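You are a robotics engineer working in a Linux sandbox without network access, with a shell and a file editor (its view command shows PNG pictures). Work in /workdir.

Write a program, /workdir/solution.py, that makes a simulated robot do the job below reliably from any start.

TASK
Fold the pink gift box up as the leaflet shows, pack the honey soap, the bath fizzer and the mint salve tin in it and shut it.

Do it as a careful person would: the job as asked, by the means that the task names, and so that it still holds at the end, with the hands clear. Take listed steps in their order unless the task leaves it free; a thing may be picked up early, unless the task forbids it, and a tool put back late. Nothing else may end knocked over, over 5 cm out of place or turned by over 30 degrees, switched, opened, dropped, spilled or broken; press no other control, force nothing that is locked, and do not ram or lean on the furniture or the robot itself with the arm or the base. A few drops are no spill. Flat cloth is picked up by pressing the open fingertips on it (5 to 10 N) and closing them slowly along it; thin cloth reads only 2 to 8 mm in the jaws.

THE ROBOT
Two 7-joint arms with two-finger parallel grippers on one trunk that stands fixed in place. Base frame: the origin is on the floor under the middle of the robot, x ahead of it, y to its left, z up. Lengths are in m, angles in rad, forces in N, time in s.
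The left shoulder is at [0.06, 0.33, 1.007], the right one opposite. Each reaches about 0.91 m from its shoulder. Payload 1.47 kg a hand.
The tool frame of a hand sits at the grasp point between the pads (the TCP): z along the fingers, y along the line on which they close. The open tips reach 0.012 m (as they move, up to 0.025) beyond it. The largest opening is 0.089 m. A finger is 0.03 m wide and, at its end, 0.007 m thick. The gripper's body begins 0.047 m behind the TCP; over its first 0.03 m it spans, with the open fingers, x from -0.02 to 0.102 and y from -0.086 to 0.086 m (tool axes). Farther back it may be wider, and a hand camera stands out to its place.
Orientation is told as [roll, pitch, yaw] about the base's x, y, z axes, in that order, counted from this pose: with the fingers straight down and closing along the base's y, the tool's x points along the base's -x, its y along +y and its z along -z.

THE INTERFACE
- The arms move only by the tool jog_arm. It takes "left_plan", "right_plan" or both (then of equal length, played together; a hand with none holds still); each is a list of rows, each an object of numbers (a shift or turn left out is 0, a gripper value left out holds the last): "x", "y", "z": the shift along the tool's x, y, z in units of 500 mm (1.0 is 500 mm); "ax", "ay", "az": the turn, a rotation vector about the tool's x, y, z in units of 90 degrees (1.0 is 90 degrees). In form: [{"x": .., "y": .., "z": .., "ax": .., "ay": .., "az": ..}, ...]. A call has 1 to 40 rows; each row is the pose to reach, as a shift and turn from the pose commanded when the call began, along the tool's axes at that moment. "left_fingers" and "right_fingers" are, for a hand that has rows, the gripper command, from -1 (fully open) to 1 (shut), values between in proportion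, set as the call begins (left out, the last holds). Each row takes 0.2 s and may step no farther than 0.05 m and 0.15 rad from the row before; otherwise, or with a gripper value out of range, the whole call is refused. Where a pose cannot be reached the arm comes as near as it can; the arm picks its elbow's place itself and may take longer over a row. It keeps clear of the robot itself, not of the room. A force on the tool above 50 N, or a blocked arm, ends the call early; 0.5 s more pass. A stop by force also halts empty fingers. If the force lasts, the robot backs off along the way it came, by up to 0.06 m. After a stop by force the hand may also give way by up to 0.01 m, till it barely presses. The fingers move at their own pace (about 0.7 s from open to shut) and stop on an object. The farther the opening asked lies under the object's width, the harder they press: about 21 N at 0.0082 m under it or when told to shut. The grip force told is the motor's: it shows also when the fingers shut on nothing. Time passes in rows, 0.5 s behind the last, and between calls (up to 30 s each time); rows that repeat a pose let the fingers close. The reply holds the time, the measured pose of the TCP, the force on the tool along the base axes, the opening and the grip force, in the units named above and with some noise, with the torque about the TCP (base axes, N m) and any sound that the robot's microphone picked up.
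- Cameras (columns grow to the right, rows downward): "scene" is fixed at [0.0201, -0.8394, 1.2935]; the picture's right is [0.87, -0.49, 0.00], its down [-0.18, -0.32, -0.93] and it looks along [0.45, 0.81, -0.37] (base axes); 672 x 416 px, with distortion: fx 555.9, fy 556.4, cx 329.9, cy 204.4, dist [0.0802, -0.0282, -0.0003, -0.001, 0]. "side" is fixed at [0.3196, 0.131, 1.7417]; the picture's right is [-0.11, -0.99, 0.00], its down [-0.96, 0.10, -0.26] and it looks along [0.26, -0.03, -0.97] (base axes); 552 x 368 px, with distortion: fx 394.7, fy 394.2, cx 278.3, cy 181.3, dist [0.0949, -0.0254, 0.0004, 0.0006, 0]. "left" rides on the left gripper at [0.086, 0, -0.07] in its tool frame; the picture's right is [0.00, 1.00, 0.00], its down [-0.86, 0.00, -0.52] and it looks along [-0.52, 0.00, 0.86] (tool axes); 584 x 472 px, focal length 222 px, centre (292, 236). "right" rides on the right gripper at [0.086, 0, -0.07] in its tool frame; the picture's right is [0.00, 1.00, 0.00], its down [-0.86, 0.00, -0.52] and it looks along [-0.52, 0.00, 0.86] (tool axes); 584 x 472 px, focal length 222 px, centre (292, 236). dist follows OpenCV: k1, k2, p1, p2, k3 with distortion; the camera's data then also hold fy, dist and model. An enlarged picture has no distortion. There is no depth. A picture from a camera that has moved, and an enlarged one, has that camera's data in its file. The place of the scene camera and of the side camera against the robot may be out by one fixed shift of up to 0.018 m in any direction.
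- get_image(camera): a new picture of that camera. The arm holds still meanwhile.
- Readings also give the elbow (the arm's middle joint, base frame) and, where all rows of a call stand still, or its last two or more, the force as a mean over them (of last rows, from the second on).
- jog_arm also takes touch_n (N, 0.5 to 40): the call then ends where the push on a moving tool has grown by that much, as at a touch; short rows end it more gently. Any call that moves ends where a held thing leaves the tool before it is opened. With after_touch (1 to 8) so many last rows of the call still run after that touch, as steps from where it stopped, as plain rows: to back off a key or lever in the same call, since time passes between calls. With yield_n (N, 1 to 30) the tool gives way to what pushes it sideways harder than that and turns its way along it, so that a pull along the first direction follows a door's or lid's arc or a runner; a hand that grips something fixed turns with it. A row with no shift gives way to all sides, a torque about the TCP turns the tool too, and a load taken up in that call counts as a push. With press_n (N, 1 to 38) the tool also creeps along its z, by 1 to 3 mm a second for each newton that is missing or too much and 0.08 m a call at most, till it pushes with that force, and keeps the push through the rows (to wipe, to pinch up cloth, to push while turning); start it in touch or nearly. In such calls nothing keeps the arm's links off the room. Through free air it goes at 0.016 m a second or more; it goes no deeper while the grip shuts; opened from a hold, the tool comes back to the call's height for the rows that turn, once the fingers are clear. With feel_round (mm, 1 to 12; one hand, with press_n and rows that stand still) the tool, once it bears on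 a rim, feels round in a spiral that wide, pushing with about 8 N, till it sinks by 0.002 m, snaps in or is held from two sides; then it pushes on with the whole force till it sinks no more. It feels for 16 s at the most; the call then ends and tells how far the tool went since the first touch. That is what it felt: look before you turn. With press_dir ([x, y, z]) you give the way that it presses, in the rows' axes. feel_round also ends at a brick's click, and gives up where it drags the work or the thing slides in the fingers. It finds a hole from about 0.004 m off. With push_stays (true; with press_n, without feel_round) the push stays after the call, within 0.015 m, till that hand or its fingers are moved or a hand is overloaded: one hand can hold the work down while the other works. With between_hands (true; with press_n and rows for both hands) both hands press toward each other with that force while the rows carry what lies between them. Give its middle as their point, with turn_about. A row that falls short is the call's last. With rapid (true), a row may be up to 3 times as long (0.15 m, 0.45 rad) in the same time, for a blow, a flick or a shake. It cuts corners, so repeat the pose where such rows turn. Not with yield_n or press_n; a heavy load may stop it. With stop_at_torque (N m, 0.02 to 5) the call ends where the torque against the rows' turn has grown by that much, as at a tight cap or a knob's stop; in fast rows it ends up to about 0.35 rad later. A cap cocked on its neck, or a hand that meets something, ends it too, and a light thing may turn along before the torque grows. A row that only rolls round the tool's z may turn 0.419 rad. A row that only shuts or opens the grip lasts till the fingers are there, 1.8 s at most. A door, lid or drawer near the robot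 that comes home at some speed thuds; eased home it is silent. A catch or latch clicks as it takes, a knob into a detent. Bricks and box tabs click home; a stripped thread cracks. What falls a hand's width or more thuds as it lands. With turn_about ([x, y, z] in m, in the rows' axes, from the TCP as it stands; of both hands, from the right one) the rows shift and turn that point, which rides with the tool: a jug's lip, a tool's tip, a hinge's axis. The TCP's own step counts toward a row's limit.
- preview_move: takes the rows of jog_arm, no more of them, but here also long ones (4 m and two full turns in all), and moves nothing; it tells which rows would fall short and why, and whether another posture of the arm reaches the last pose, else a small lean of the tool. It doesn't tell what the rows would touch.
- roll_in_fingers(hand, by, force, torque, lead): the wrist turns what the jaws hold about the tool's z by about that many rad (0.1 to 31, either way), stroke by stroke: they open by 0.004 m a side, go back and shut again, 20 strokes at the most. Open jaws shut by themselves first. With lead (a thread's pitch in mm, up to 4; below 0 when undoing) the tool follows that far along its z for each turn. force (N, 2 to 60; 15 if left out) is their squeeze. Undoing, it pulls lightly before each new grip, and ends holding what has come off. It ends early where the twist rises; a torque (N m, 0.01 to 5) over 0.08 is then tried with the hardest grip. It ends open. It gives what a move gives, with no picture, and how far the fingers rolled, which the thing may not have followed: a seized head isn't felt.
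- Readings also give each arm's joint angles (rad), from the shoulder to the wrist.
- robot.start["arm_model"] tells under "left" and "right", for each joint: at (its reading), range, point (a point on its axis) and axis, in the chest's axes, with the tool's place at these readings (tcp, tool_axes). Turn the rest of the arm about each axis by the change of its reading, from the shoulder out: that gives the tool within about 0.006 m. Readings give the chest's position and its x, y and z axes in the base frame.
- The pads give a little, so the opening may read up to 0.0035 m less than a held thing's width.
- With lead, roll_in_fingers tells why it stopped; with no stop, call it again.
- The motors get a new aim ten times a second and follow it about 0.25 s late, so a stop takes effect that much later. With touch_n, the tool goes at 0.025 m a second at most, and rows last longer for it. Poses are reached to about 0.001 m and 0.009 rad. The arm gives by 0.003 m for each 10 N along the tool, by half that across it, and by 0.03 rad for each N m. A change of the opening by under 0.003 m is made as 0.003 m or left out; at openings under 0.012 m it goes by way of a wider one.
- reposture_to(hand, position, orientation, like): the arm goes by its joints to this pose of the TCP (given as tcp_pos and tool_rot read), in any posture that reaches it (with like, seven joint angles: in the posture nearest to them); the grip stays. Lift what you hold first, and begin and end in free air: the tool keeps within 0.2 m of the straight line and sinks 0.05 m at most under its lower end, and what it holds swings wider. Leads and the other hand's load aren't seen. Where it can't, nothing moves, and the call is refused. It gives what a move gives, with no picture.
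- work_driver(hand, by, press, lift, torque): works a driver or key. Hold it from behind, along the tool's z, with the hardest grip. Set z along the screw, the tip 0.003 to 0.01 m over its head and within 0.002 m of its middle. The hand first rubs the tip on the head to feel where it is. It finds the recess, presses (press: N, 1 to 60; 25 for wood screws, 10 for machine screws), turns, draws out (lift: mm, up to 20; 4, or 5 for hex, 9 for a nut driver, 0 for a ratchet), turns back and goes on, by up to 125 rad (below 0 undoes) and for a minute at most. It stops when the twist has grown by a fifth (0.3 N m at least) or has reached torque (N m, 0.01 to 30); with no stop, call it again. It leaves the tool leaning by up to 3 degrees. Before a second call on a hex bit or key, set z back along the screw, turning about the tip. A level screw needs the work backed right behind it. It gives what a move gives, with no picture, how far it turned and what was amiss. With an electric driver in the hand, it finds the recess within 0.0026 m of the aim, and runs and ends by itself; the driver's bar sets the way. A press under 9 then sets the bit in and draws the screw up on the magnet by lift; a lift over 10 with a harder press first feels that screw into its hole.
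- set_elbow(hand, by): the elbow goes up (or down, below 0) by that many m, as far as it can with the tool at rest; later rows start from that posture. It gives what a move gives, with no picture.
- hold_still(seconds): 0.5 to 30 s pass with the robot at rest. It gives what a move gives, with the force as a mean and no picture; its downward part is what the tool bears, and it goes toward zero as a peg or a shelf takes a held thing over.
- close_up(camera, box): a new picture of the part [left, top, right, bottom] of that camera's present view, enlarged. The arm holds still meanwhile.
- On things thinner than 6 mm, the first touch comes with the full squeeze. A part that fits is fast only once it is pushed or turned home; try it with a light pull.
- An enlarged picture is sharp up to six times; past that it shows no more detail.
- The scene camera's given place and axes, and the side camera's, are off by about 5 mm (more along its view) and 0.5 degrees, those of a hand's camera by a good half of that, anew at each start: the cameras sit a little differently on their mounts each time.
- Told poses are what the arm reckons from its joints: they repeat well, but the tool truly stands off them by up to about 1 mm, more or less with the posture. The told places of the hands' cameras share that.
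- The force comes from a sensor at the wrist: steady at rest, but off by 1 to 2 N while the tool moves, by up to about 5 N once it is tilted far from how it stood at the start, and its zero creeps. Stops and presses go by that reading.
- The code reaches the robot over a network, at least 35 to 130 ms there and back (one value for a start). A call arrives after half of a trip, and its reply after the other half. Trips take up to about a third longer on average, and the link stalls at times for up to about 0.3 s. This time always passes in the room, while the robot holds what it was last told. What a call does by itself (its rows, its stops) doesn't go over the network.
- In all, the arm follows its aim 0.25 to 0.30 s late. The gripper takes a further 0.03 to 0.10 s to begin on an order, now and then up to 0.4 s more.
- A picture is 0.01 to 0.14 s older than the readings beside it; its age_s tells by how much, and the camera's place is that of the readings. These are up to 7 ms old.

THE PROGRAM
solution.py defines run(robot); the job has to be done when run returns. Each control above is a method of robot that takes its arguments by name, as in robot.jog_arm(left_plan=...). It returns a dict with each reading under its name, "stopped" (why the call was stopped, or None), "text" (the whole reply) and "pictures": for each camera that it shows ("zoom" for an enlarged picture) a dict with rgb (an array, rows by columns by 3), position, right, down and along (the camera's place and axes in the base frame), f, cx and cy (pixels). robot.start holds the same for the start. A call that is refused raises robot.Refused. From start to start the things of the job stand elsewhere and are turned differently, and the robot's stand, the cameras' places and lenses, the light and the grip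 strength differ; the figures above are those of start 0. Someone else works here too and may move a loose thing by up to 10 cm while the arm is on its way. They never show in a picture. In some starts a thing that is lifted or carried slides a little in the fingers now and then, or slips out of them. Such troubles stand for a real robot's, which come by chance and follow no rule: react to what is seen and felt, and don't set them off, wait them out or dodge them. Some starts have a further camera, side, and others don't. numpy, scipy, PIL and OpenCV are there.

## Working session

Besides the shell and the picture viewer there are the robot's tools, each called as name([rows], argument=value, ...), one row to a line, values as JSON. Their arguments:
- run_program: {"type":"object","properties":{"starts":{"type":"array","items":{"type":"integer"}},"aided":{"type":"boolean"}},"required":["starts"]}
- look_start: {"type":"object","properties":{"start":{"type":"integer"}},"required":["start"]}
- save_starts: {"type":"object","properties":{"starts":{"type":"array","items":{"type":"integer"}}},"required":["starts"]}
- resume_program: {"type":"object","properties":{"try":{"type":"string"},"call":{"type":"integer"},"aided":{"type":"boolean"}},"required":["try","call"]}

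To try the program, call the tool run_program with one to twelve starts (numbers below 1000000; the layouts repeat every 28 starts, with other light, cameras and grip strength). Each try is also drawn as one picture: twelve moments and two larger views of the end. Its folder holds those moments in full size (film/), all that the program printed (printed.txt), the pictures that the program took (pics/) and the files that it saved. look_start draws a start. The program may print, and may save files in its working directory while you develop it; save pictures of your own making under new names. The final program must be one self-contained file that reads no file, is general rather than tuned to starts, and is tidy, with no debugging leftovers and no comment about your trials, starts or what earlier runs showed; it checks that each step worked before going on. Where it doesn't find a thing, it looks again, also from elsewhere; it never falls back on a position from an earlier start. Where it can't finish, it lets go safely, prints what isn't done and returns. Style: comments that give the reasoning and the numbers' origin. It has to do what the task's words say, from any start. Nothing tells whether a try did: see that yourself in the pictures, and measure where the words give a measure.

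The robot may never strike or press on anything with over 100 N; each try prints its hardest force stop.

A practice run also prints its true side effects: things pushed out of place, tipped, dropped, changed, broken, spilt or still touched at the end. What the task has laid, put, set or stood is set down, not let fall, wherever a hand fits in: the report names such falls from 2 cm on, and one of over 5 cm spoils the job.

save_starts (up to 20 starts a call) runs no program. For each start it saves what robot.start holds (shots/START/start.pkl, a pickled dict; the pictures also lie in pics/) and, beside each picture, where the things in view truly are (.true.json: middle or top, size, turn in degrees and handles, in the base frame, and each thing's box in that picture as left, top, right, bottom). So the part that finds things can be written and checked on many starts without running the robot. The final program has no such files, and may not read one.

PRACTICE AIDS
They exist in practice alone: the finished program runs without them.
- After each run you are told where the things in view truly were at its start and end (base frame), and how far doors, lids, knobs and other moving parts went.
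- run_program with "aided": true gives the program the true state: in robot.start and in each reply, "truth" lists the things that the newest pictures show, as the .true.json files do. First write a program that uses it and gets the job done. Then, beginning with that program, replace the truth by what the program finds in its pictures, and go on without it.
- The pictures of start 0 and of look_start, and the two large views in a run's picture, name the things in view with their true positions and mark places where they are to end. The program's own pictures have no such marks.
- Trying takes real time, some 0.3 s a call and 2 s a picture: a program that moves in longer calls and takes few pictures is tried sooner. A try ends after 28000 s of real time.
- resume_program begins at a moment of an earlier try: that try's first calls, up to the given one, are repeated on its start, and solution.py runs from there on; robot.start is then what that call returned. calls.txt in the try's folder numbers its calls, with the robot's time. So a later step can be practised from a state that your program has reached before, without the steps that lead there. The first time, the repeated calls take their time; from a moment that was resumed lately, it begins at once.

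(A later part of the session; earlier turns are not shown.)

View /workdir/runs/060_start100/film.png

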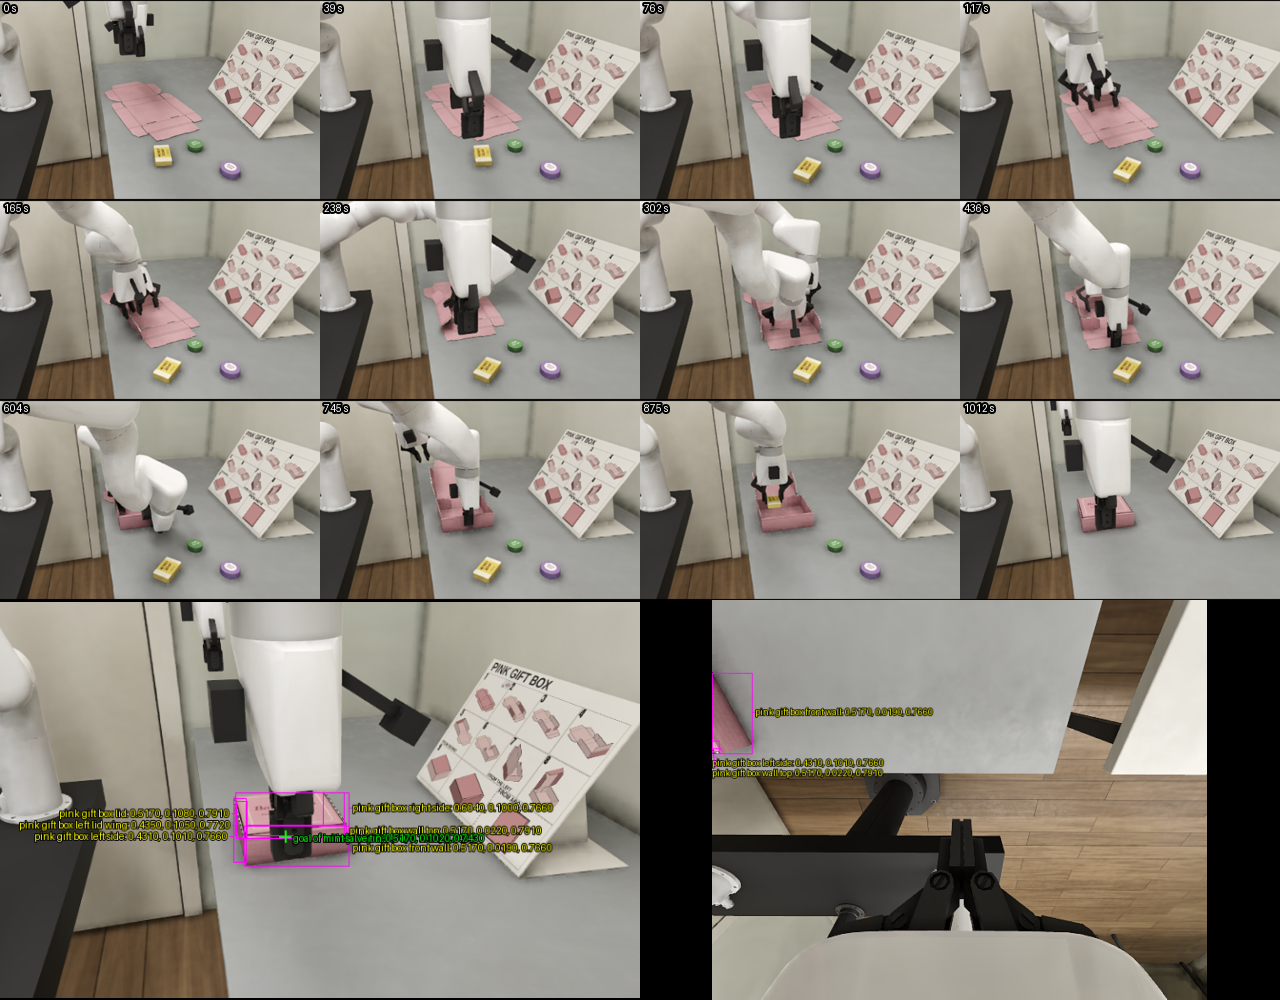

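```bash
cd /workdir; ls runs/060_start100 runs/060_start100/film
```

```text
runs/060_start100:
calls.txt
film
film.png
pics
printed.txt
solution.py

runs/060_start100/film:
00_0s.png
01_39s.png
02_76s.png
03_117s.png
04_165s.png
05_238s.png
06_302s.png
07_436s.png
08_604s.png
09_745s.png
10_875s.png
11_1012s.png
```

run_program(starts=[1120,1122,1123,1124,1125,1126,1127,1128,1129,1130,1131,1132])

```text
start 1120: the program ran to its end; ended at 1137 s after 569 calls; force stops 0; side effects: none; picture: runs/061_start1120/film.png
truly, at the start (base frame, m): pink gift box middle [0.675, 0.37, 0.741], turned 177.0 degrees; honey soap middle [0.608, -0.168, 0.75], turned -153.0 degrees; pink gift box inside top [0.675, 0.368, 0.743], turned 177.0 degrees; bath fizzer middle [0.828, 0.033, 0.75], turned 133.0 degrees; mint salve tin middle [0.492, 0.053, 0.749], turned -79.0 degrees; pink gift box right back ear middle [0.559, 0.27, 0.741], turned to 0.0 degrees (shut 90.0, open 0.0); pink gift box right lid wing middle [0.564, 0.165, 0.741], turned to 0.0 degrees (shut 90.0, open 0.0); pink gift box right side middle [0.564, 0.375, 0.741], turned to 0.0 degrees (shut 90.0, open 0.0); pink gift box lid flap middle [0.66, 0.066, 0.741], turned to 0.0 degrees (shut 90.0, open 0.0); pink gift box back wall middle [0.67, 0.264, 0.741], turned to -0.0 degrees (shut 90.0, open 0.0); pink gift box lid middle [0.665, 0.163, 0.741], turned to 0.0 degrees (shut 90.0, open 0.0); pink gift box right front ear middle [0.569, 0.483, 0.741], turned to -0.0 degrees (shut 90.0, open 0.0); pink gift box front wall middle [0.68, 0.476, 0.741], turned to -0.0 degrees (shut 90.0, open 0.0); pink gift box left lid wing middle [0.765, 0.154, 0.741], turned to 0.0 degrees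 (shut 90.0, open 0.0)
truly, at the end (base frame, m): pink gift box middle [0.516, 0.1, 0.741], turned 0.0 degrees; honey soap middle [0.481, 0.09, 0.753], turned -90.0 degrees; pink gift box inside top [0.516, 0.101, 0.743], turned 0.0 degrees; bath fizzer middle [0.552, 0.073, 0.753], turned -153.0 degrees; mint salve tin middle [0.552, 0.131, 0.753], turned -5.0 degrees; pink gift box left back ear middle [0.457, 0.178, 0.766], turned to 89.5 degrees (shut 90.0, open 0.0); pink gift box back wall middle [0.516, 0.182, 0.766], turned to 88.5 degrees (shut 90.0, open 0.0); pink gift box right back ear middle [0.576, 0.178, 0.766], turned to 89.5 degrees (shut 90.0, open 0.0); pink gift box lid middle [0.516, 0.106, 0.792], turned to 90.7 degrees (shut 90.0, open 0.0); pink gift box left lid wing middle [0.434, 0.103, 0.773], turned to 88.0 degrees (shut 90.0, open 0.0); pink gift box left side middle [0.429, 0.1, 0.766], turned to 89.1 degrees (shut 90.0, open 0.0); pink gift box wall top middle [0.516, 0.021, 0.791], turned to 83.3 degrees (shut 90.0, open 0.0); pink gift box right lid wing middle [0.599, 0.103, 0.773], turned to 87.8 degrees (shut 90.0, open 0.0); pink gift box left front ear middle [0.459, 0.021, 0.766], turned to 89.6 degrees (shut 90.0, open 0.0); pink gift box right side middle [0.603, 0.1, 0.766], turned to 89.1 degrees (shut 90.0, open 0.0); pink gift box front wall middle [0.516, 0.018, 0.766], turned to 89.4 degrees (shut 90.0, open 0.0)
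truly, parts that move: pink gift box right back ear turns from 90 (shut) to 0 (open) degrees: 0 at the start, -23.9 to 145.3 on the way, 89.5 at the end; pink gift box right lid wing turns from 90 (shut) to 0 (open) degrees: 0 at the start, 0 to 147.7 on the way, 87.8 at the end; pink gift box right side turns from 90 (shut) to 0 (open) degrees: 0 at the start, 0 to 146.3 on the way, 89.1 at the end; pink gift box lid flap turns from 90 (shut) to 0 (open) degrees: 0 at the start, -2.1 to 121.4 on the way, 89 at the end; pink gift box back wall turns from 90 (shut) to 0 (open) degrees: -0 at the start, -1.9 to 90.5 on the way, 88.5 at the end; pink gift box lid turns from 90 (shut) to 0 (open) degrees: 0 at the start, -2.8 to 90.7 on the way, 90.7 at the end; pink gift box right front ear turns from 90 (shut) to 0 (open) degrees: -0 at the start, -23.5 to 146 on the way, 89.6 at the end; pink gift box front wall turns from 90 (shut) to 0 (open) degrees: -0 at the start, -0 to 90.6 on the way, 89.4 at the end
Trouble: the tabs of the front wall did not click home. Letting go.
Trouble: the right hand was stopped (stopped in row 3 (right hand): the held thing left the tool; the commanded pose is now the measured one). Letting go.
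The box is folded, packed and shut.

start 1122: the program ran to its end; ended at 1020 s after 505 calls; force stops 0; side effects: none; picture: runs/061_start1122/film.png
truly, at the start (base frame, m): pink gift box middle [0.614, 0.183, 0.741], turned 31.0 degrees; honey soap middle [0.49, -0.191, 0.75], turned 27.0 degrees; pink gift box inside top [0.613, 0.185, 0.743], turned 31.0 degrees; bath fizzer middle [0.809, -0.039, 0.75], turned 98.0 degrees; mint salve tin middle [0.473, 0.011, 0.749], turned -44.0 degrees; pink gift box left back ear middle [0.464, 0.217, 0.741], turned to 0.0 degrees (shut 90.0, open 0.0); pink gift box left side middle [0.518, 0.126, 0.741], turned to 0.0 degrees (shut 90.0, open 0.0); pink gift box left lid wing middle [0.419, 0.312, 0.741], turned to 0.0 degrees (shut 90.0, open 0.0); pink gift box back wall middle [0.559, 0.274, 0.741], turned to -0.0 degrees (shut 90.0, open 0.0); pink gift box left front ear middle [0.574, 0.034, 0.741], turned to -0.0 degrees (shut 90.0, open 0.0); pink gift box lid middle [0.507, 0.361, 0.741], turned to 0.0 degrees (shut 90.0, open 0.0); pink gift box front wall middle [0.668, 0.092, 0.741], turned to -0.0 degrees (shut 90.0, open 0.0); pink gift box lid flap middle [0.457, 0.444, 0.741], turned to 0.0 degrees (shut 90.0, open 0.0); pink gift box right back ear middle [0.654, 0.331, 0.741], turned to 0.0 degrees (shut 90.0, open 0.0); pink gift box wall top middle [0.683, 0.068, 0.741], turned to -0.0 degrees (shut 90.0, open 0.0); pink gift box right lid wing middle [0.591, 0.416, 0.741], turned to 0.0 degrees (shut 90.0, open 0.0)
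truly, at the end (base frame, m): pink gift box middle [0.514, 0.102, 0.741], turned 0.0 degrees; honey soap middle [0.479, 0.097, 0.753], turned 91.0 degrees; pink gift box inside top [0.514, 0.104, 0.743], turned 0.0 degrees; bath fizzer middle [0.551, 0.074, 0.753], turned 173.0 degrees; pink gift box left back ear middle [0.454, 0.181, 0.766], turned to 89.4 degrees (shut 90.0, open 0.0); pink gift box back wall middle [0.513, 0.185, 0.766], turned to 87.4 degrees (shut 90.0, open 0.0); pink gift box right back ear middle [0.573, 0.181, 0.766], turned to 89.4 degrees (shut 90.0, open 0.0); pink gift box lid middle [0.514, 0.11, 0.791], turned to 92.1 degrees (shut 90.0, open 0.0); pink gift box left lid wing middle [0.431, 0.106, 0.772], turned to 87.9 degrees (shut 90.0, open 0.0); pink gift box left side middle [0.427, 0.102, 0.766], turned to 89.2 degrees (shut 90.0, open 0.0); pink gift box right lid wing middle [0.597, 0.107, 0.772], turned to 87.8 degrees (shut 90.0, open 0.0); pink gift box wall top middle [0.515, 0.024, 0.791], turned to 89.2 degrees (shut 90.0, open 0.0); pink gift box right side middle [0.601, 0.103, 0.766], turned to 89.2 degrees (shut 90.0, open 0.0); pink gift box left front ear middle [0.457, 0.024, 0.766], turned to 89.6 degrees (shut 90.0, open 0.0); pink gift box front wall middle [0.515, 0.021, 0.766], turned to 89.4 degrees (shut 90.0, open 0.0)
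truly, parts that move: pink gift box left back ear turns from 90 (shut) to 0 (open) degrees: 0 at the start, -24.8 to 145.4 on the way, 89.4 at the end; pink gift box left side turns from 90 (shut) to 0 (open) degrees: 0 at the start, 0 to 146.6 on the way, 89.2 at the end; pink gift box left lid wing turns from 90 (shut) to 0 (open) degrees: 0 at the start, 0 to 147.8 on the way, 87.9 at the end; pink gift box back wall turns from 90 (shut) to 0 (open) degrees: -0 at the start, -1.9 to 90.5 on the way, 87.4 at the end; pink gift box left front ear turns from 90 (shut) to 0 (open) degrees: -0 at the start, -24.4 to 146.3 on the way, 89.6 at the end; pink gift box lid turns from 90 (shut) to 0 (open) degrees: 0 at the start, -2.5 to 92.1 on the way, 92.1 at the end; pink gift box front wall turns from 90 (shut) to 0 (open) degrees: -0 at the start, -0 to 90.6 on the way, 89.4 at the end; pink gift box lid flap turns from 90 (shut) to 0 (open) degrees: 0 at the start, -2.6 to 121.3 on the way, 87.5 at the end
The box is folded, packed and shut.

start 1123: the program ran to its end; ended at 1051 s after 505 calls; force stops 0; side effects: none; picture: runs/061_start1123/film.png
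truly, at the start (base frame, m): pink gift box middle [0.568, 0.19, 0.741], turned 51.0 degrees; honey soap middle [0.633, -0.13, 0.75], turned 81.0 degrees; pink gift box inside top [0.566, 0.192, 0.743], turned 51.0 degrees; bath fizzer middle [0.541, -0.274, 0.75], turned -53.0 degrees; mint salve tin middle [0.548, -0.064, 0.749], turned -116.0 degrees; pink gift box back wall middle [0.486, 0.258, 0.741], turned to -0.0 degrees (shut 90.0, open 0.0); pink gift box left back ear middle [0.416, 0.172, 0.741], turned to 0.0 degrees (shut 90.0, open 0.0); pink gift box lid middle [0.408, 0.322, 0.741], turned to -0.0 degrees (shut 90.0, open 0.0); pink gift box right back ear middle [0.556, 0.343, 0.741], turned to 0.0 degrees (shut 90.0, open 0.0); pink gift box left side middle [0.497, 0.104, 0.741], turned to 0.0 degrees (shut 90.0, open 0.0); pink gift box left lid wing middle [0.341, 0.246, 0.741], turned to 0.0 degrees (shut 90.0, open 0.0); pink gift box right lid wing middle [0.469, 0.402, 0.741], turned to 0.0 degrees (shut 90.0, open 0.0); pink gift box right side middle [0.638, 0.276, 0.741], turned to -0.0 degrees (shut 90.0, open 0.0); pink gift box lid flap middle [0.333, 0.383, 0.741], turned to -0.0 degrees (shut 90.0, open 0.0); pink gift box front wall middle [0.65, 0.123, 0.741], turned to -0.0 degrees (shut 90.0, open 0.0); pink gift box left front ear middle [0.58, 0.036, 0.741], turned to -0.0 degrees (shut 90.0, open 0.0)
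truly, at the end (base frame, m): pink gift box middle [0.516, 0.099, 0.741], turned 0.0 degrees; honey soap middle [0.481, 0.093, 0.753], turned 90.0 degrees; pink gift box inside top [0.516, 0.1, 0.743], turned 0.0 degrees; bath fizzer middle [0.551, 0.072, 0.753], turned 8.0 degrees; mint salve tin middle [0.551, 0.13, 0.753], turned -42.0 degrees; pink gift box left back ear middle [0.457, 0.177, 0.766], turned to 89.4 degrees (shut 90.0, open 0.0); pink gift box back wall middle [0.516, 0.181, 0.766], turned to 87.3 degrees (shut 90.0, open 0.0); pink gift box right back ear middle [0.576, 0.177, 0.766], turned to 89.4 degrees (shut 90.0, open 0.0); pink gift box lid middle [0.516, 0.106, 0.791], turned to 91.9 degrees (shut 90.0, open 0.0); pink gift box left lid wing middle [0.434, 0.103, 0.773], turned to 88.4 degrees (shut 90.0, open 0.0); pink gift box left side middle [0.429, 0.099, 0.766], turned to 89.1 degrees (shut 90.0, open 0.0); pink gift box right lid wing middle [0.599, 0.103, 0.773], turned to 87.7 degrees (shut 90.0, open 0.0); pink gift box wall top middle [0.516, 0.02, 0.791], turned to 88.1 degrees (shut 90.0, open 0.0); pink gift box left front ear middle [0.459, 0.02, 0.766], turned to 89.6 degrees (shut 90.0, open 0.0); pink gift box right side middle [0.603, 0.099, 0.766], turned to 89.1 degrees (shut 90.0, open 0.0); pink gift box front wall middle [0.516, 0.017, 0.766], turned to 89.4 degrees (shut 90.0, open 0.0)
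truly, parts that move: pink gift box back wall turns from 90 (shut) to 0 (open) degrees: -0 at the start, -1.8 to 90.5 on the way, 87.3 at the end; pink gift box left back ear turns from 90 (shut) to 0 (open) degrees: 0 at the start, -24.1 to 145.3 on the way, 89.4 at the end; pink gift box lid turns from 90 (shut) to 0 (open) degrees: -0 at the start, -2.8 to 91.9 on the way, 91.9 at the end; pink gift box right back ear turns from 90 (shut) to 0 (open) degrees: 0 at the start, -24.3 to 145.8 on the way, 89.4 at the end; pink gift box left side turns from 90 (shut) to 0 (open) degrees: 0 at the start, 0 to 146.3 on the way, 89.1 at the end; pink gift box left lid wing turns from 90 (shut) to 0 (open) degrees: 0 at the start, 0 to 148.5 on the way, 88.4 at the end; pink gift box right lid wing turns from 90 (shut) to 0 (open) degrees: 0 at the start, 0 to 146.3 on the way, 87.7 at the end; pink gift box right side turns from 90 (shut) to 0 (open) degrees: -0 at the start, -0 to 146.4 on the way, 89.1 at the end
The box is folded, packed and shut.

start 1124: the program ran to its end; ended at 1034 s after 493 calls; force stops 0; side effects: none; picture: runs/061_start1124/film.png
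truly, at the start (base frame, m): pink gift box middle [0.524, 0.24, 0.741], turned -13.0 degrees; honey soap middle [0.407, -0.045, 0.75], turned -23.0 degrees; pink gift box inside top [0.524, 0.241, 0.743], turned -13.0 degrees; bath fizzer middle [0.59, -0.07, 0.75], turned -1.0 degrees; mint salve tin middle [0.454, -0.175, 0.749], turned 126.0 degrees; pink gift box left side middle [0.415, 0.265, 0.741], turned to 0.0 degrees (shut 90.0, open 0.0); pink gift box front wall middle [0.499, 0.136, 0.741], turned to -0.0 degrees (shut 90.0, open 0.0); pink gift box left front ear middle [0.391, 0.161, 0.741], turned to -0.0 degrees (shut 90.0, open 0.0); pink gift box back wall middle [0.548, 0.343, 0.741], turned to -0.0 degrees (shut 90.0, open 0.0); pink gift box left back ear middle [0.44, 0.368, 0.741], turned to 0.0 degrees (shut 90.0, open 0.0); pink gift box wall top middle [0.493, 0.109, 0.741], turned to -0.0 degrees (shut 90.0, open 0.0); pink gift box right side middle [0.632, 0.214, 0.741], turned to 0.0 degrees (shut 90.0, open 0.0); pink gift box inner wall middle [0.486, 0.082, 0.741], turned to 0.0 degrees (shut 90.0, open 0.0); pink gift box right front ear middle [0.607, 0.11, 0.741], turned to -0.0 degrees (shut 90.0, open 0.0); pink gift box right back ear middle [0.656, 0.317, 0.741], turned to 0.0 degrees (shut 90.0, open 0.0); pink gift box lid middle [0.571, 0.441, 0.741], turned to 0.0 degrees (shut 90.0, open 0.0)
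truly, at the end (base frame, m): pink gift box middle [0.514, 0.103, 0.741], turned 0.0 degrees; honey soap middle [0.479, 0.099, 0.753], turned 90.0 degrees; pink gift box inside top [0.514, 0.105, 0.743], turned 0.0 degrees; bath fizzer middle [0.55, 0.075, 0.753], turned 74.0 degrees; mint salve tin middle [0.55, 0.132, 0.753], turned -174.0 degrees; pink gift box left back ear middle [0.454, 0.181, 0.766], turned to 89.4 degrees (shut 90.0, open 0.0); pink gift box back wall middle [0.514, 0.186, 0.766], turned to 87.3 degrees (shut 90.0, open 0.0); pink gift box right back ear middle [0.573, 0.182, 0.766], turned to 89.4 degrees (shut 90.0, open 0.0); pink gift box lid middle [0.514, 0.11, 0.792], turned to 91.3 degrees (shut 90.0, open 0.0); pink gift box left lid wing middle [0.431, 0.106, 0.774], turned to 88.1 degrees (shut 90.0, open 0.0); pink gift box left side middle [0.427, 0.103, 0.766], turned to 89.3 degrees (shut 90.0, open 0.0); pink gift box right lid wing middle [0.597, 0.107, 0.773], turned to 87.7 degrees (shut 90.0, open 0.0); pink gift box right side middle [0.601, 0.103, 0.766], turned to 89.3 degrees (shut 90.0, open 0.0); pink gift box wall top middle [0.514, 0.024, 0.791], turned to 90.0 degrees (shut 90.0, open 0.0); pink gift box left front ear middle [0.457, 0.024, 0.766], turned to 89.6 degrees (shut 90.0, open 0.0); pink gift box front wall middle [0.514, 0.021, 0.766], turned to 89.4 degrees (shut 90.0, open 0.0)
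truly, parts that move: pink gift box left side turns from 90 (shut) to 0 (open) degrees: 0 at the start, 0 to 146.3 on the way, 89.3 at the end; pink gift box front wall turns from 90 (shut) to 0 (open) degrees: -0 at the start, -0 to 90.6 on the way, 89.4 at the end; pink gift box left front ear turns from 90 (shut) to 0 (open) degrees: -0 at the start, -23.6 to 146.2 on the way, 89.6 at the end; pink gift box back wall turns from 90 (shut) to 0 (open) degrees: -0 at the start, -1.9 to 90.5 on the way, 87.3 at the end; pink gift box left back ear turns from 90 (shut) to 0 (open) degrees: 0 at the start, -24 to 144.4 on the way, 89.4 at the end; pink gift box wall top turns from 90 (shut) to 0 (open) degrees: -0 at the start, -0 to 98.3 on the way, 90 at the end; pink gift box right side turns from 90 (shut) to 0 (open) degrees: 0 at the start, 0 to 146.6 on the way, 89.3 at the end; pink gift box inner wall turns from 90 (shut) to 0 (open) degrees: 0 at the start, 0 to 109.5 on the way, 89.1 at the end
The box is folded, packed and shut.

start 1125: the program ran to its end; ended at 1011 s after 523 calls; force stops 0; side effects: none; picture: runs/061_start1125/film.png
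truly, at the start (base frame, m): pink gift box middle [0.58, 0.18, 0.741], turned -21.0 degrees; honey soap middle [0.601, -0.079, 0.75], turned 67.0 degrees; pink gift box inside top [0.581, 0.181, 0.743], turned -21.0 degrees; bath fizzer middle [0.53, -0.171, 0.75], turned -113.0 degrees; mint salve tin middle [0.699, -0.148, 0.749], turned 121.0 degrees; pink gift box left front ear middle [0.438, 0.118, 0.741], turned to -0.0 degrees (shut 90.0, open 0.0); pink gift box left side middle [0.476, 0.219, 0.741], turned to 0.0 degrees (shut 90.0, open 0.0); pink gift box front wall middle [0.543, 0.08, 0.741], turned to -0.0 degrees (shut 90.0, open 0.0); pink gift box wall top middle [0.533, 0.054, 0.741], turned to -0.0 degrees (shut 90.0, open 0.0); pink gift box inner wall middle [0.523, 0.028, 0.741], turned to 0.0 degrees (shut 90.0, open 0.0); pink gift box left back ear middle [0.513, 0.318, 0.741], turned to 0.0 degrees (shut 90.0, open 0.0); pink gift box back wall middle [0.617, 0.279, 0.741], turned to -0.0 degrees (shut 90.0, open 0.0); pink gift box right front ear middle [0.646, 0.04, 0.741], turned to -0.0 degrees (shut 90.0, open 0.0); pink gift box right side middle [0.684, 0.141, 0.741], turned to 0.0 degrees (shut 90.0, open 0.0); pink gift box left lid wing middle [0.559, 0.412, 0.741], turned to 0.0 degrees (shut 90.0, open 0.0); pink gift box right back ear middle [0.721, 0.24, 0.741], turned to 0.0 degrees (shut 90.0, open 0.0)
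truly, at the end (base frame, m): pink gift box middle [0.495, 0.113, 0.741], turned -3.0 degrees; honey soap middle [0.625, -0.237, 0.75], turned 45.0 degrees; pink gift box inside top [0.495, 0.115, 0.743], turned -3.0 degrees; bath fizzer middle [0.53, -0.171, 0.75], turned -113.0 degrees; mint salve tin middle [0.699, -0.148, 0.749], turned 121.0 degrees; pink gift box lid flap middle [0.512, 0.416, 0.742], turned to 0.0 degrees (shut 90.0, open 0.0); pink gift box left lid wing middle [0.406, 0.329, 0.742], turned to 0.0 degrees (shut 90.0, open 0.0); pink gift box lid middle [0.506, 0.32, 0.741], turned to 0.0 degrees (shut 90.0, open 0.0); pink gift box left back ear middle [0.409, 0.223, 0.766], turned to -9.8 degrees (shut 90.0, open 0.0); pink gift box right lid wing middle [0.607, 0.318, 0.742], turned to 0.1 degrees (shut 90.0, open 0.0); pink gift box back wall middle [0.501, 0.219, 0.741], turned to -0.0 degrees (shut 90.0, open 0.0); pink gift box right back ear middle [0.594, 0.213, 0.766], turned to -11.5 degrees (shut 90.0, open 0.0); pink gift box left side middle [0.408, 0.118, 0.766], turned to 87.1 degrees (shut 90.0, open 0.0); pink gift box wall top middle [0.489, 0.001, 0.783], turned to 33.9 degrees (shut 90.0, open 0.0); pink gift box right side middle [0.583, 0.108, 0.766], turned to 87.7 degrees (shut 90.0, open 0.0); pink gift box inner wall middle [0.49, 0.024, 0.795], turned to 75.0 degrees (shut 90.0, open 0.0)
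truly, parts that move: pink gift box left front ear turns from 90 (shut) to 0 (open) degrees: -0 at the start, -22.6 to 146.7 on the way, 87.3 at the end; pink gift box left side turns from 90 (shut) to 0 (open) degrees: 0 at the start, 0 to 146 on the way, 87.1 at the end; pink gift box front wall turns from 90 (shut) to 0 (open) degrees: -0 at the start, -0 to 90.6 on the way, 51.6 at the end; pink gift box wall top turns from 90 (shut) to 0 (open) degrees: -0 at the start, -0 to 60.1 on the way, 33.9 at the end; pink gift box inner wall turns from 90 (shut) to 0 (open) degrees: 0 at the start, 0 to 126.4 on the way, 75 at the end; pink gift box left back ear turns from 90 (shut) to 0 (open) degrees: 0 at the start, -23 to 0 on the way, -9.8 at the end; pink gift box back wall turns from 90 (shut) to 0 (open) degrees: -0 at the start, -0 to 0.1 on the way, -0 at the end; pink gift box right front ear turns from 90 (shut) to 0 (open) degrees: -0 at the start, -25.4 to 145.7 on the way, 86.6 at the end
Trouble: the tabs of the front wall did not click home. Letting go.
Trouble: the tabs of the front wall did not click home. Letting go.
Trouble: the tabs of the front wall did not click home. Letting go.
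Trouble: the tabs of the front wall did not click home. Letting go.
Trouble: the tabs of the front wall did not click home. Letting go.
Trouble: the tabs of the front wall did not click home. Letting go.
Not done: raise the front wall and roll it over; fold in the back ears; raise the back wall; fold the wings and the flap; pack the soap, the fizzer and the tin; shut the lid.

start 1126: the program ran to its end; ended at 1035 s after 486 calls; force stops 0; side effects: none; picture: runs/061_start1126/film.png
truly, at the start (base frame, m): pink gift box middle [0.595, 0.24, 0.741], turned -176.0 degrees; honey soap middle [0.633, -0.139, 0.75], turned 40.0 degrees; pink gift box inside top [0.595, 0.238, 0.743], turned -176.0 degrees; bath fizzer middle [0.767, -0.129, 0.75], turned 71.0 degrees; mint salve tin middle [0.77, -0.043, 0.749], turned 25.0 degrees; pink gift box right lid wing middle [0.508, 0.023, 0.741], turned to 0.0 degrees (shut 90.0, open 0.0); pink gift box lid flap middle [0.615, -0.063, 0.741], turned to 0.0 degrees (shut 90.0, open 0.0); pink gift box lid middle [0.609, 0.033, 0.741], turned to 0.0 degrees (shut 90.0, open 0.0); pink gift box right side middle [0.484, 0.232, 0.741], turned to -0.0 degrees (shut 90.0, open 0.0); pink gift box right back ear middle [0.491, 0.127, 0.741], turned to 0.0 degrees (shut 90.0, open 0.0); pink gift box right front ear middle [0.477, 0.339, 0.741], turned to -0.0 degrees (shut 90.0, open 0.0); pink gift box back wall middle [0.602, 0.134, 0.741], turned to -0.0 degrees (shut 90.0, open 0.0); pink gift box left lid wing middle [0.71, 0.036, 0.741], turned to 0.0 degrees (shut 90.0, open 0.0); pink gift box front wall middle [0.588, 0.346, 0.741], turned to -0.0 degrees (shut 90.0, open 0.0); pink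 gift box wall top middle [0.586, 0.373, 0.741], turned to -0.0 degrees (shut 90.0, open 0.0); pink gift box inner wall middle [0.584, 0.401, 0.741], turned to 0.0 degrees (shut 90.0, open 0.0)
truly, at the end (base frame, m): pink gift box middle [0.562, 0.103, 0.741], turned 1.0 degrees; honey soap middle [0.528, 0.093, 0.753], turned 91.0 degrees; pink gift box inside top [0.562, 0.104, 0.743], turned 1.0 degrees; bath fizzer middle [0.6, 0.075, 0.753], turned 133.0 degrees; mint salve tin middle [0.599, 0.133, 0.753], turned 85.0 degrees; pink gift box left back ear middle [0.502, 0.181, 0.766], turned to 89.4 degrees (shut 90.0, open 0.0); pink gift box back wall middle [0.561, 0.185, 0.766], turned to 87.6 degrees (shut 90.0, open 0.0); pink gift box right back ear middle [0.621, 0.182, 0.766], turned to 89.4 degrees (shut 90.0, open 0.0); pink gift box left lid wing middle [0.479, 0.106, 0.772], turned to 88.0 degrees (shut 90.0, open 0.0); pink gift box lid middle [0.562, 0.11, 0.791], turned to 92.0 degrees (shut 90.0, open 0.0); pink gift box left side middle [0.475, 0.102, 0.766], turned to 89.4 degrees (shut 90.0, open 0.0); pink gift box left front ear middle [0.505, 0.024, 0.766], turned to 89.6 degrees (shut 90.0, open 0.0); pink gift box wall top middle [0.563, 0.024, 0.791], turned to 88.3 degrees (shut 90.0, open 0.0); pink gift box right lid wing middle [0.645, 0.107, 0.772], turned to 87.7 degrees (shut 90.0, open 0.0)
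truly, parts that move: pink gift box right lid wing turns from 90 (shut) to 0 (open) degrees: 0 at the start, 0 to 147 on the way, 87.7 at the end; pink gift box lid flap turns from 90 (shut) to 0 (open) degrees: 0 at the start, -2.4 to 121.4 on the way, 87.7 at the end; pink gift box lid turns from 90 (shut) to 0 (open) degrees: 0 at the start, -2.8 to 92 on the way, 92 at the end; pink gift box right side turns from 90 (shut) to 0 (open) degrees: -0 at the start, -0 to 146.8 on the way, 89.2 at the end; pink gift box right back ear turns from 90 (shut) to 0 (open) degrees: 0 at the start, -25.5 to 143.9 on the way, 89.4 at the end; pink gift box right front ear turns from 90 (shut) to 0 (open) degrees: -0 at the start, -25.1 to 146.4 on the way, 89.6 at the end; pink gift box back wall turns from 90 (shut) to 0 (open) degrees: -0 at the start, -1.9 to 90.5 on the way, 87.6 at the end; pink gift box left lid wing turns from 90 (shut) to 0 (open) degrees: 0 at the start, 0 to 148 on the way, 88 at the end
The box is folded, packed and shut.

start 1127: the program ran to its end; ended at 1008 s after 491 calls; force stops 0; side effects: none; picture: runs/061_start1127/film.png
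truly, at the start (base frame, m): pink gift box middle [0.618, 0.179, 0.741], turned -19.0 degrees; honey soap middle [0.438, -0.136, 0.75], turned 27.0 degrees; pink gift box inside top [0.619, 0.181, 0.743], turned -19.0 degrees; bath fizzer middle [0.785, -0.076, 0.75], turned -57.0 degrees; mint salve tin middle [0.611, -0.102, 0.749], turned 132.0 degrees; pink gift box left front ear middle [0.478, 0.114, 0.741], turned to -0.0 degrees (shut 90.0, open 0.0); pink gift box left side middle [0.513, 0.215, 0.741], turned to 0.0 degrees (shut 90.0, open 0.0); pink gift box front wall middle [0.584, 0.079, 0.741], turned to -0.0 degrees (shut 90.0, open 0.0); pink gift box inner wall middle [0.566, 0.026, 0.741], turned to 0.0 degrees (shut 90.0, open 0.0); pink gift box wall top middle [0.575, 0.052, 0.741], turned to -0.0 degrees (shut 90.0, open 0.0); pink gift box left back ear middle [0.548, 0.315, 0.741], turned to 0.0 degrees (shut 90.0, open 0.0); pink gift box right front ear middle [0.688, 0.041, 0.741], turned to -0.0 degrees (shut 90.0, open 0.0); pink gift box back wall middle [0.653, 0.279, 0.741], turned to -0.0 degrees (shut 90.0, open 0.0); pink gift box right side middle [0.724, 0.143, 0.741], turned to 0.0 degrees (shut 90.0, open 0.0); pink gift box left lid wing middle [0.592, 0.411, 0.741], turned to 0.0 degrees (shut 90.0, open 0.0); pink gift box lid middle [0.686, 0.375, 0.741], turned to 0.0 degrees (shut 90.0, open 0.0)
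truly, at the end (base frame, m): pink gift box middle [0.515, 0.101, 0.741], turned 0.0 degrees; honey soap middle [0.48, 0.098, 0.753], turned 90.0 degrees; pink gift box inside top [0.515, 0.103, 0.743], turned 0.0 degrees; bath fizzer middle [0.551, 0.073, 0.753], turned 3.0 degrees; mint salve tin middle [0.551, 0.131, 0.753], turned -153.0 degrees; pink gift box left back ear middle [0.456, 0.179, 0.766], turned to 90.1 degrees (shut 90.0, open 0.0); pink gift box back wall middle [0.516, 0.184, 0.766], turned to 87.9 degrees (shut 90.0, open 0.0); pink gift box right back ear middle [0.575, 0.179, 0.766], turned to 90.1 degrees (shut 90.0, open 0.0); pink gift box lid middle [0.515, 0.108, 0.791], turned to 91.8 degrees (shut 90.0, open 0.0); pink gift box left lid wing middle [0.433, 0.105, 0.772], turned to 88.2 degrees (shut 90.0, open 0.0); pink gift box left side middle [0.429, 0.101, 0.766], turned to 89.2 degrees (shut 90.0, open 0.0); pink gift box right lid wing middle [0.598, 0.104, 0.772], turned to 87.7 degrees (shut 90.0, open 0.0); pink gift box wall top middle [0.515, 0.023, 0.791], turned to 87.1 degrees (shut 90.0, open 0.0); pink gift box right side middle [0.602, 0.101, 0.766], turned to 89.2 degrees (shut 90.0, open 0.0); pink gift box left front ear middle [0.458, 0.023, 0.766], turned to 89.6 degrees (shut 90.0, open 0.0); pink gift box front wall middle [0.515, 0.019, 0.766], turned to 89.4 degrees (shut 90.0, open 0.0)
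truly, parts that move: pink gift box left front ear turns from 90 (shut) to 0 (open) degrees: -0 at the start, -22.9 to 146 on the way, 89.6 at the end; pink gift box left side turns from 90 (shut) to 0 (open) degrees: 0 at the start, 0 to 146.1 on the way, 89.2 at the end; pink gift box front wall turns from 90 (shut) to 0 (open) degrees: -0 at the start, -0.1 to 90.6 on the way, 89.4 at the end; pink gift box inner wall turns from 90 (shut) to 0 (open) degrees: 0 at the start, 0 to 109 on the way, 92.1 at the end; pink gift box wall top turns from 90 (shut) to 0 (open) degrees: -0 at the start, -0 to 98 on the way, 87.1 at the end; pink gift box left back ear turns from 90 (shut) to 0 (open) degrees: 0 at the start, -23.2 to 146 on the way, 90.1 at the end; pink gift box right front ear turns from 90 (shut) to 0 (open) degrees: -0 at the start, -24.1 to 146.7 on the way, 89.6 at the end; pink gift box back wall turns from 90 (shut) to 0 (open) degrees: -0 at the start, -1.9 to 90.5 on the way, 87.9 at the end
The box is folded, packed and shut.

start 1128: the program ran to its end; ended at 1009 s after 481 calls; force stops 0; side effects: none; picture: runs/061_start1128/film.png
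truly, at the start (base frame, m): pink gift box middle [0.537, 0.123, 0.741], turned 12.0 degrees; honey soap middle [0.546, -0.166, 0.75], turned -160.0 degrees; pink gift box inside top [0.537, 0.124, 0.743], turned 12.0 degrees; bath fizzer middle [0.775, -0.144, 0.75], turned -23.0 degrees; mint salve tin middle [0.762, -0.037, 0.749], turned -95.0 degrees; pink gift box back wall middle [0.515, 0.227, 0.741], turned to -0.0 degrees (shut 90.0, open 0.0); pink gift box left back ear middle [0.407, 0.203, 0.741], turned to 0.0 degrees (shut 90.0, open 0.0); pink gift box lid middle [0.495, 0.325, 0.741], turned to 0.0 degrees (shut 90.0, open 0.0); pink gift box left lid wing middle [0.395, 0.308, 0.741], turned to 0.0 degrees (shut 90.0, open 0.0); pink gift box left side middle [0.428, 0.1, 0.741], turned to 0.0 degrees (shut 90.0, open 0.0); pink gift box right back ear middle [0.624, 0.249, 0.741], turned to 0.0 degrees (shut 90.0, open 0.0); pink gift box right lid wing middle [0.593, 0.349, 0.741], turned to 0.0 degrees (shut 90.0, open 0.0); pink gift box lid flap middle [0.475, 0.42, 0.741], turned to 0.0 degrees (shut 90.0, open 0.0); pink gift box right side middle [0.646, 0.145, 0.741], turned to 0.0 degrees (shut 90.0, open 0.0); pink gift box front wall middle [0.559, 0.019, 0.741], turned to -0.0 degrees (shut 90.0, open 0.0); pink gift box left front ear middle [0.45, -0.005, 0.741], turned to -0.0 degrees (shut 90.0, open 0.0)
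truly, at the end (base frame, m): pink gift box middle [0.517, 0.101, 0.741], turned 0.0 degrees; honey soap middle [0.479, 0.1, 0.753], turned -90.0 degrees; pink gift box inside top [0.517, 0.103, 0.743], turned 0.0 degrees; bath fizzer middle [0.551, 0.075, 0.753], turned 38.0 degrees; mint salve tin middle [0.551, 0.133, 0.753], turned -34.0 degrees; pink gift box left back ear middle [0.457, 0.18, 0.766], turned to 89.4 degrees (shut 90.0, open 0.0); pink gift box back wall middle [0.516, 0.184, 0.766], turned to 87.6 degrees (shut 90.0, open 0.0); pink gift box right back ear middle [0.576, 0.18, 0.766], turned to 89.4 degrees (shut 90.0, open 0.0); pink gift box lid middle [0.517, 0.108, 0.791], turned to 92.1 degrees (shut 90.0, open 0.0); pink gift box left lid wing middle [0.434, 0.105, 0.772], turned to 88.0 degrees (shut 90.0, open 0.0); pink gift box left side middle [0.43, 0.101, 0.766], turned to 89.2 degrees (shut 90.0, open 0.0); pink gift box right lid wing middle [0.599, 0.105, 0.772], turned to 87.7 degrees (shut 90.0, open 0.0); pink gift box wall top middle [0.517, 0.023, 0.791], turned to 87.7 degrees (shut 90.0, open 0.0); pink gift box right side middle [0.603, 0.102, 0.766], turned to 89.2 degrees (shut 90.0, open 0.0); pink gift box left front ear middle [0.459, 0.023, 0.766], turned to 89.6 degrees (shut 90.0, open 0.0); pink gift box front wall middle [0.517, 0.02, 0.766], turned to 89.4 degrees (shut 90.0, open 0.0)
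truly, parts that move: pink gift box back wall turns from 90 (shut) to 0 (open) degrees: -0 at the start, -1.9 to 90.5 on the way, 87.6 at the end; pink gift box left back ear turns from 90 (shut) to 0 (open) degrees: 0 at the start, -25 to 146.4 on the way, 89.4 at the end; pink gift box lid turns from 90 (shut) to 0 (open) degrees: 0 at the start, -2.6 to 92.1 on the way, 92.1 at the end; pink gift box left lid wing turns from 90 (shut) to 0 (open) degrees: 0 at the start, 0 to 147.9 on the way, 88 at the end; pink gift box left side turns from 90 (shut) to 0 (open) degrees: 0 at the start, 0 to 146.6 on the way, 89.2 at the end; pink gift box right back ear turns from 90 (shut) to 0 (open) degrees: 0 at the start, -24.8 to 146.3 on the way, 89.4 at the end; pink gift box right lid wing turns from 90 (shut) to 0 (open) degrees: 0 at the start, -0.1 to 146.9 on the way, 87.7 at the end; pink gift box lid flap turns from 90 (shut) to 0 (open) degrees: 0 at the start, -2.1 to 121.2 on the way, 87.5 at the end
The box is folded, packed and shut.

start 1129: the program ran to its end; ended at 1015 s after 504 calls; force stops 0; side effects: none; picture: runs/061_start1129/film.png
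truly, at the start (base frame, m): pink gift box middle [0.678, 0.324, 0.741], turned 33.0 degrees; honey soap middle [0.589, -0.122, 0.75], turned -77.0 degrees; pink gift box inside top [0.677, 0.325, 0.743], turned 33.0 degrees; bath fizzer middle [0.723, -0.143, 0.75], turned 131.0 degrees; mint salve tin middle [0.62, -0.032, 0.749], turned -67.0 degrees; pink gift box left back ear middle [0.528, 0.353, 0.741], turned to 0.0 degrees (shut 90.0, open 0.0); pink gift box left side middle [0.585, 0.264, 0.741], turned to 0.0 degrees (shut 90.0, open 0.0); pink gift box left lid wing middle [0.48, 0.447, 0.741], turned to 0.0 degrees (shut 90.0, open 0.0); pink gift box left front ear middle [0.643, 0.174, 0.741], turned to -0.0 degrees (shut 90.0, open 0.0); pink gift box back wall middle [0.621, 0.413, 0.741], turned to -0.0 degrees (shut 90.0, open 0.0); pink gift box lid middle [0.566, 0.498, 0.741], turned to -0.0 degrees (shut 90.0, open 0.0); pink gift box front wall middle [0.736, 0.235, 0.741], turned to -0.0 degrees (shut 90.0, open 0.0); pink gift box wall top middle [0.751, 0.211, 0.741], turned to -0.0 degrees (shut 90.0, open 0.0)
truly, at the end (base frame, m): pink gift box middle [0.566, 0.102, 0.741], turned 0.0 degrees; honey soap middle [0.529, 0.099, 0.753], turned -90.0 degrees; pink gift box inside top [0.566, 0.104, 0.743], turned 0.0 degrees; bath fizzer middle [0.6, 0.076, 0.753], turned -168.0 degrees; mint salve tin middle [0.6, 0.134, 0.753], turned 7.0 degrees; pink gift box left back ear middle [0.506, 0.18, 0.766], turned to 89.4 degrees (shut 90.0, open 0.0); pink gift box back wall middle [0.566, 0.185, 0.766], turned to 87.4 degrees (shut 90.0, open 0.0); pink gift box right back ear middle [0.625, 0.18, 0.766], turned to 89.4 degrees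 (shut 90.0, open 0.0); pink gift box left lid wing middle [0.483, 0.106, 0.772], turned to 87.9 degrees (shut 90.0, open 0.0); pink gift box left side middle [0.479, 0.102, 0.766], turned to 89.5 degrees (shut 90.0, open 0.0); pink gift box lid middle [0.566, 0.109, 0.791], turned to 92.4 degrees (shut 90.0, open 0.0); pink gift box left front ear middle [0.509, 0.023, 0.766], turned to 89.6 degrees (shut 90.0, open 0.0); pink gift box wall top middle [0.566, 0.023, 0.791], turned to 88.8 degrees (shut 90.0, open 0.0)
truly, parts that move: pink gift box left back ear turns from 90 (shut) to 0 (open) degrees: 0 at the start, -25.6 to 145.4 on the way, 89.4 at the end; pink gift box left side turns from 90 (shut) to 0 (open) degrees: 0 at the start, 0 to 146.8 on the way, 89.5 at the end; pink gift box left lid wing turns from 90 (shut) to 0 (open) degrees: 0 at the start, -0.2 to 147.7 on the way, 87.9 at the end; pink gift box left front ear turns from 90 (shut) to 0 (open) degrees: -0 at the start, -25.2 to 147.1 on the way, 89.6 at the end; pink gift box back wall turns from 90 (shut) to 0 (open) degrees: -0 at the start, -1.9 to 90.5 on the way, 87.4 at the end; pink gift box lid turns from 90 (shut) to 0 (open) degrees: -0 at the start, -2.6 to 92.4 on the way, 92.4 at the end; pink gift box front wall turns from 90 (shut) to 0 (open) degrees: -0 at the start, -0 to 90.6 on the way, 89.4 at the end; pink gift box wall top turns from 90 (shut) to 0 (open) degrees: -0 at the start, -0 to 98.1 on the way, 88.8 at the end
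The box is folded, packed and shut.

start 1130: the program ran to its end; ended at 1006 s after 501 calls; force stops 0; side effects: none; picture: runs/061_start1130/film.png
truly, at the start (base frame, m): pink gift box middle [0.523, 0.258, 0.741], turned -8.0 degrees; honey soap middle [0.79, -0.087, 0.75], turned -171.0 degrees; pink gift box inside top [0.523, 0.26, 0.743], turned -8.0 degrees; bath fizzer middle [0.522, -0.067, 0.75], turned -91.0 degrees; mint salve tin middle [0.614, 0.027, 0.749], turned -169.0 degrees; pink gift box left side middle [0.413, 0.273, 0.741], turned to 0.0 degrees (shut 90.0, open 0.0); pink gift box left front ear middle [0.399, 0.167, 0.741], turned to -0.0 degrees (shut 90.0, open 0.0); pink gift box front wall middle [0.509, 0.153, 0.741], turned to -0.0 degrees (shut 90.0, open 0.0); pink gift box wall top middle [0.505, 0.125, 0.741], turned to -0.0 degrees (shut 90.0, open 0.0); pink gift box left back ear middle [0.427, 0.378, 0.741], turned to 0.0 degrees (shut 90.0, open 0.0); pink gift box inner wall middle [0.502, 0.098, 0.741], turned to 0.0 degrees (shut 90.0, open 0.0); pink gift box back wall middle [0.537, 0.364, 0.741], turned to -0.0 degrees (shut 90.0, open 0.0); pink gift box right side middle [0.633, 0.244, 0.741], turned to 0.0 degrees (shut 90.0, open 0.0); pink gift box right front ear middle [0.619, 0.137, 0.741], turned to -0.0 degrees (shut 90.0, open 0.0); pink gift box left lid wing middle [0.451, 0.48, 0.741], turned to 0.0 degrees (shut 90.0, open 0.0); pink gift box right back ear middle [0.647, 0.348, 0.741], turned to 0.0 degrees (shut 90.0, open 0.0)
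truly, at the end (base frame, m): pink gift box middle [0.516, 0.102, 0.741], turned 0.0 degrees; honey soap middle [0.48, 0.099, 0.753], turned -90.0 degrees; pink gift box inside top [0.516, 0.104, 0.743], turned 0.0 degrees; bath fizzer middle [0.552, 0.075, 0.753], turned -18.0 degrees; mint salve tin middle [0.551, 0.134, 0.753], turned -94.0 degrees; pink gift box left back ear middle [0.457, 0.18, 0.766], turned to 89.5 degrees (shut 90.0, open 0.0); pink gift box back wall middle [0.516, 0.184, 0.766], turned to 88.7 degrees (shut 90.0, open 0.0); pink gift box right back ear middle [0.576, 0.181, 0.766], turned to 89.5 degrees (shut 90.0, open 0.0); pink gift box lid middle [0.516, 0.108, 0.791], turned to 91.1 degrees (shut 90.0, open 0.0); pink gift box left lid wing middle [0.434, 0.105, 0.772], turned to 87.7 degrees (shut 90.0, open 0.0); pink gift box left side middle [0.43, 0.102, 0.766], turned to 89.2 degrees (shut 90.0, open 0.0); pink gift box right lid wing middle [0.599, 0.105, 0.772], turned to 87.7 degrees (shut 90.0, open 0.0); pink gift box wall top middle [0.517, 0.024, 0.791], turned to 88.7 degrees (shut 90.0, open 0.0); pink gift box right side middle [0.603, 0.102, 0.766], turned to 89.2 degrees (shut 90.0, open 0.0); pink gift box left front ear middle [0.459, 0.024, 0.766], turned to 89.6 degrees (shut 90.0, open 0.0); pink gift box front wall middle [0.517, 0.02, 0.766], turned to 89.4 degrees (shut 90.0, open 0.0)
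truly, parts that move: pink gift box left side turns from 90 (shut) to 0 (open) degrees: 0 at the start, 0 to 146.2 on the way, 89.2 at the end; pink gift box left front ear turns from 90 (shut) to 0 (open) degrees: -0 at the start, -23.3 to 146.6 on the way, 89.6 at the end; pink gift box front wall turns from 90 (shut) to 0 (open) degrees: -0 at the start, -0 to 90.6 on the way, 89.4 at the end; pink gift box wall top turns from 90 (shut) to 0 (open) degrees: -0 at the start, -0 to 97.9 on the way, 88.7 at the end; pink gift box left back ear turns from 90 (shut) to 0 (open) degrees: 0 at the start, -23.7 to 145.8 on the way, 89.5 at the end; pink gift box inner wall turns from 90 (shut) to 0 (open) degrees: 0 at the start, 0 to 109 on the way, 90.5 at the end; pink gift box back wall turns from 90 (shut) to 0 (open) degrees: -0 at the start, -1.9 to 90.5 on the way, 88.7 at the end; pink gift box right side turns from 90 (shut) to 0 (open) degrees: 0 at the start, 0 to 146.5 on the way, 89.2 at the end
The box is folded, packed and shut.

start 1131: the program ran to its end; ended at 1060 s after 527 calls; force stops 0; side effects: none; picture: runs/061_start1131/film.png
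truly, at the start (base frame, m): pink gift box middle [0.605, 0.283, 0.741], turned 8.0 degrees; honey soap middle [0.596, -0.03, 0.75], turned -136.0 degrees; pink gift box inside top [0.605, 0.285, 0.743], turned 8.0 degrees; bath fizzer middle [0.733, -0.054, 0.75], turned 33.0 degrees; mint salve tin middle [0.502, 0.063, 0.749], turned 123.0 degrees; pink gift box left back ear middle [0.481, 0.372, 0.741], turned to 0.0 degrees (shut 90.0, open 0.0); pink gift box left lid wing middle [0.476, 0.477, 0.741], turned to 0.0 degrees (shut 90.0, open 0.0); pink gift box back wall middle [0.591, 0.388, 0.741], turned to -0.0 degrees (shut 90.0, open 0.0); pink gift box left side middle [0.495, 0.268, 0.741], turned to 0.0 degrees (shut 90.0, open 0.0); pink gift box lid middle [0.576, 0.488, 0.741], turned to 0.0 degrees (shut 90.0, open 0.0); pink gift box lid flap middle [0.563, 0.584, 0.741], turned to 0.0 degrees (shut 90.0, open 0.0); pink gift box right back ear middle [0.7, 0.403, 0.741], turned to 0.0 degrees (shut 90.0, open 0.0); pink gift box right lid wing middle [0.676, 0.506, 0.741], turned to 0.0 degrees (shut 90.0, open 0.0); pink gift box left front ear middle [0.511, 0.161, 0.741], turned to -0.0 degrees (shut 90.0, open 0.0); pink gift box right side middle [0.716, 0.299, 0.741], turned to 0.0 degrees (shut 90.0, open 0.0); pink gift box front wall middle [0.62, 0.178, 0.741], turned to -0.0 degrees (shut 90.0, open 0.0)
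truly, at the end (base frame, m): pink gift box middle [0.516, 0.103, 0.741], turned 0.0 degrees; honey soap middle [0.48, 0.099, 0.753], turned -90.0 degrees; pink gift box inside top [0.516, 0.105, 0.743], turned 0.0 degrees; bath fizzer middle [0.551, 0.075, 0.753], turned 147.0 degrees; mint salve tin middle [0.551, 0.133, 0.753], turned 160.0 degrees; pink gift box left back ear middle [0.457, 0.182, 0.766], turned to 89.4 degrees (shut 90.0, open 0.0); pink gift box back wall middle [0.516, 0.186, 0.766], turned to 87.4 degrees (shut 90.0, open 0.0); pink gift box right back ear middle [0.576, 0.181, 0.766], turned to 89.4 degrees (shut 90.0, open 0.0); pink gift box lid middle [0.516, 0.11, 0.79], turned to 92.6 degrees (shut 90.0, open 0.0); pink gift box left lid wing middle [0.434, 0.107, 0.772], turned to 87.9 degrees (shut 90.0, open 0.0); pink gift box left side middle [0.43, 0.103, 0.766], turned to 89.5 degrees (shut 90.0, open 0.0); pink gift box right lid wing middle [0.599, 0.107, 0.772], turned to 87.8 degrees (shut 90.0, open 0.0); pink gift box wall top middle [0.516, 0.024, 0.79], turned to 91.6 degrees (shut 90.0, open 0.0); pink gift box right side middle [0.603, 0.103, 0.766], turned to 89.5 degrees (shut 90.0, open 0.0); pink gift box left front ear middle [0.459, 0.025, 0.766], turned to 89.6 degrees (shut 90.0, open 0.0); pink gift box front wall middle [0.516, 0.021, 0.766], turned to 89.4 degrees (shut 90.0, open 0.0)
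truly, parts that move: pink gift box left back ear turns from 90 (shut) to 0 (open) degrees: 0 at the start, -23.3 to 146.4 on the way, 89.4 at the end; pink gift box left lid wing turns from 90 (shut) to 0 (open) degrees: 0 at the start, 0 to 148 on the way, 87.9 at the end; pink gift box back wall turns from 90 (shut) to 0 (open) degrees: -0 at the start, -1.9 to 90.5 on the way, 87.4 at the end; pink gift box left side turns from 90 (shut) to 0 (open) degrees: 0 at the start, 0 to 146.1 on the way, 89.5 at the end; pink gift box lid turns from 90 (shut) to 0 (open) degrees: 0 at the start, -2.6 to 92.6 on the way, 92.6 at the end; pink gift box lid flap turns from 90 (shut) to 0 (open) degrees: 0 at the start, -2.4 to 121.3 on the way, 87 at the end; pink gift box right back ear turns from 90 (shut) to 0 (open) degrees: 0 at the start, -23.6 to 146 on the way, 89.4 at the end; pink gift box right lid wing turns from 90 (shut) to 0 (open) degrees: 0 at the start, -0.3 to 146.9 on the way, 87.8 at the end
Trouble: the right hand was stopped (stopped in row 9 (right hand): the held thing left the tool; the commanded pose is now the measured one). Letting go.
Trouble: the right hand was stopped (stopped in row 9 (right hand): the held thing left the tool; the commanded pose is now the measured one). Letting go.
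The box is folded, packed and shut.

start 1132: the program ran to its end; ended at 1038 s after 508 calls; force stops 0; side effects: none; picture: runs/061_start1132/film.png
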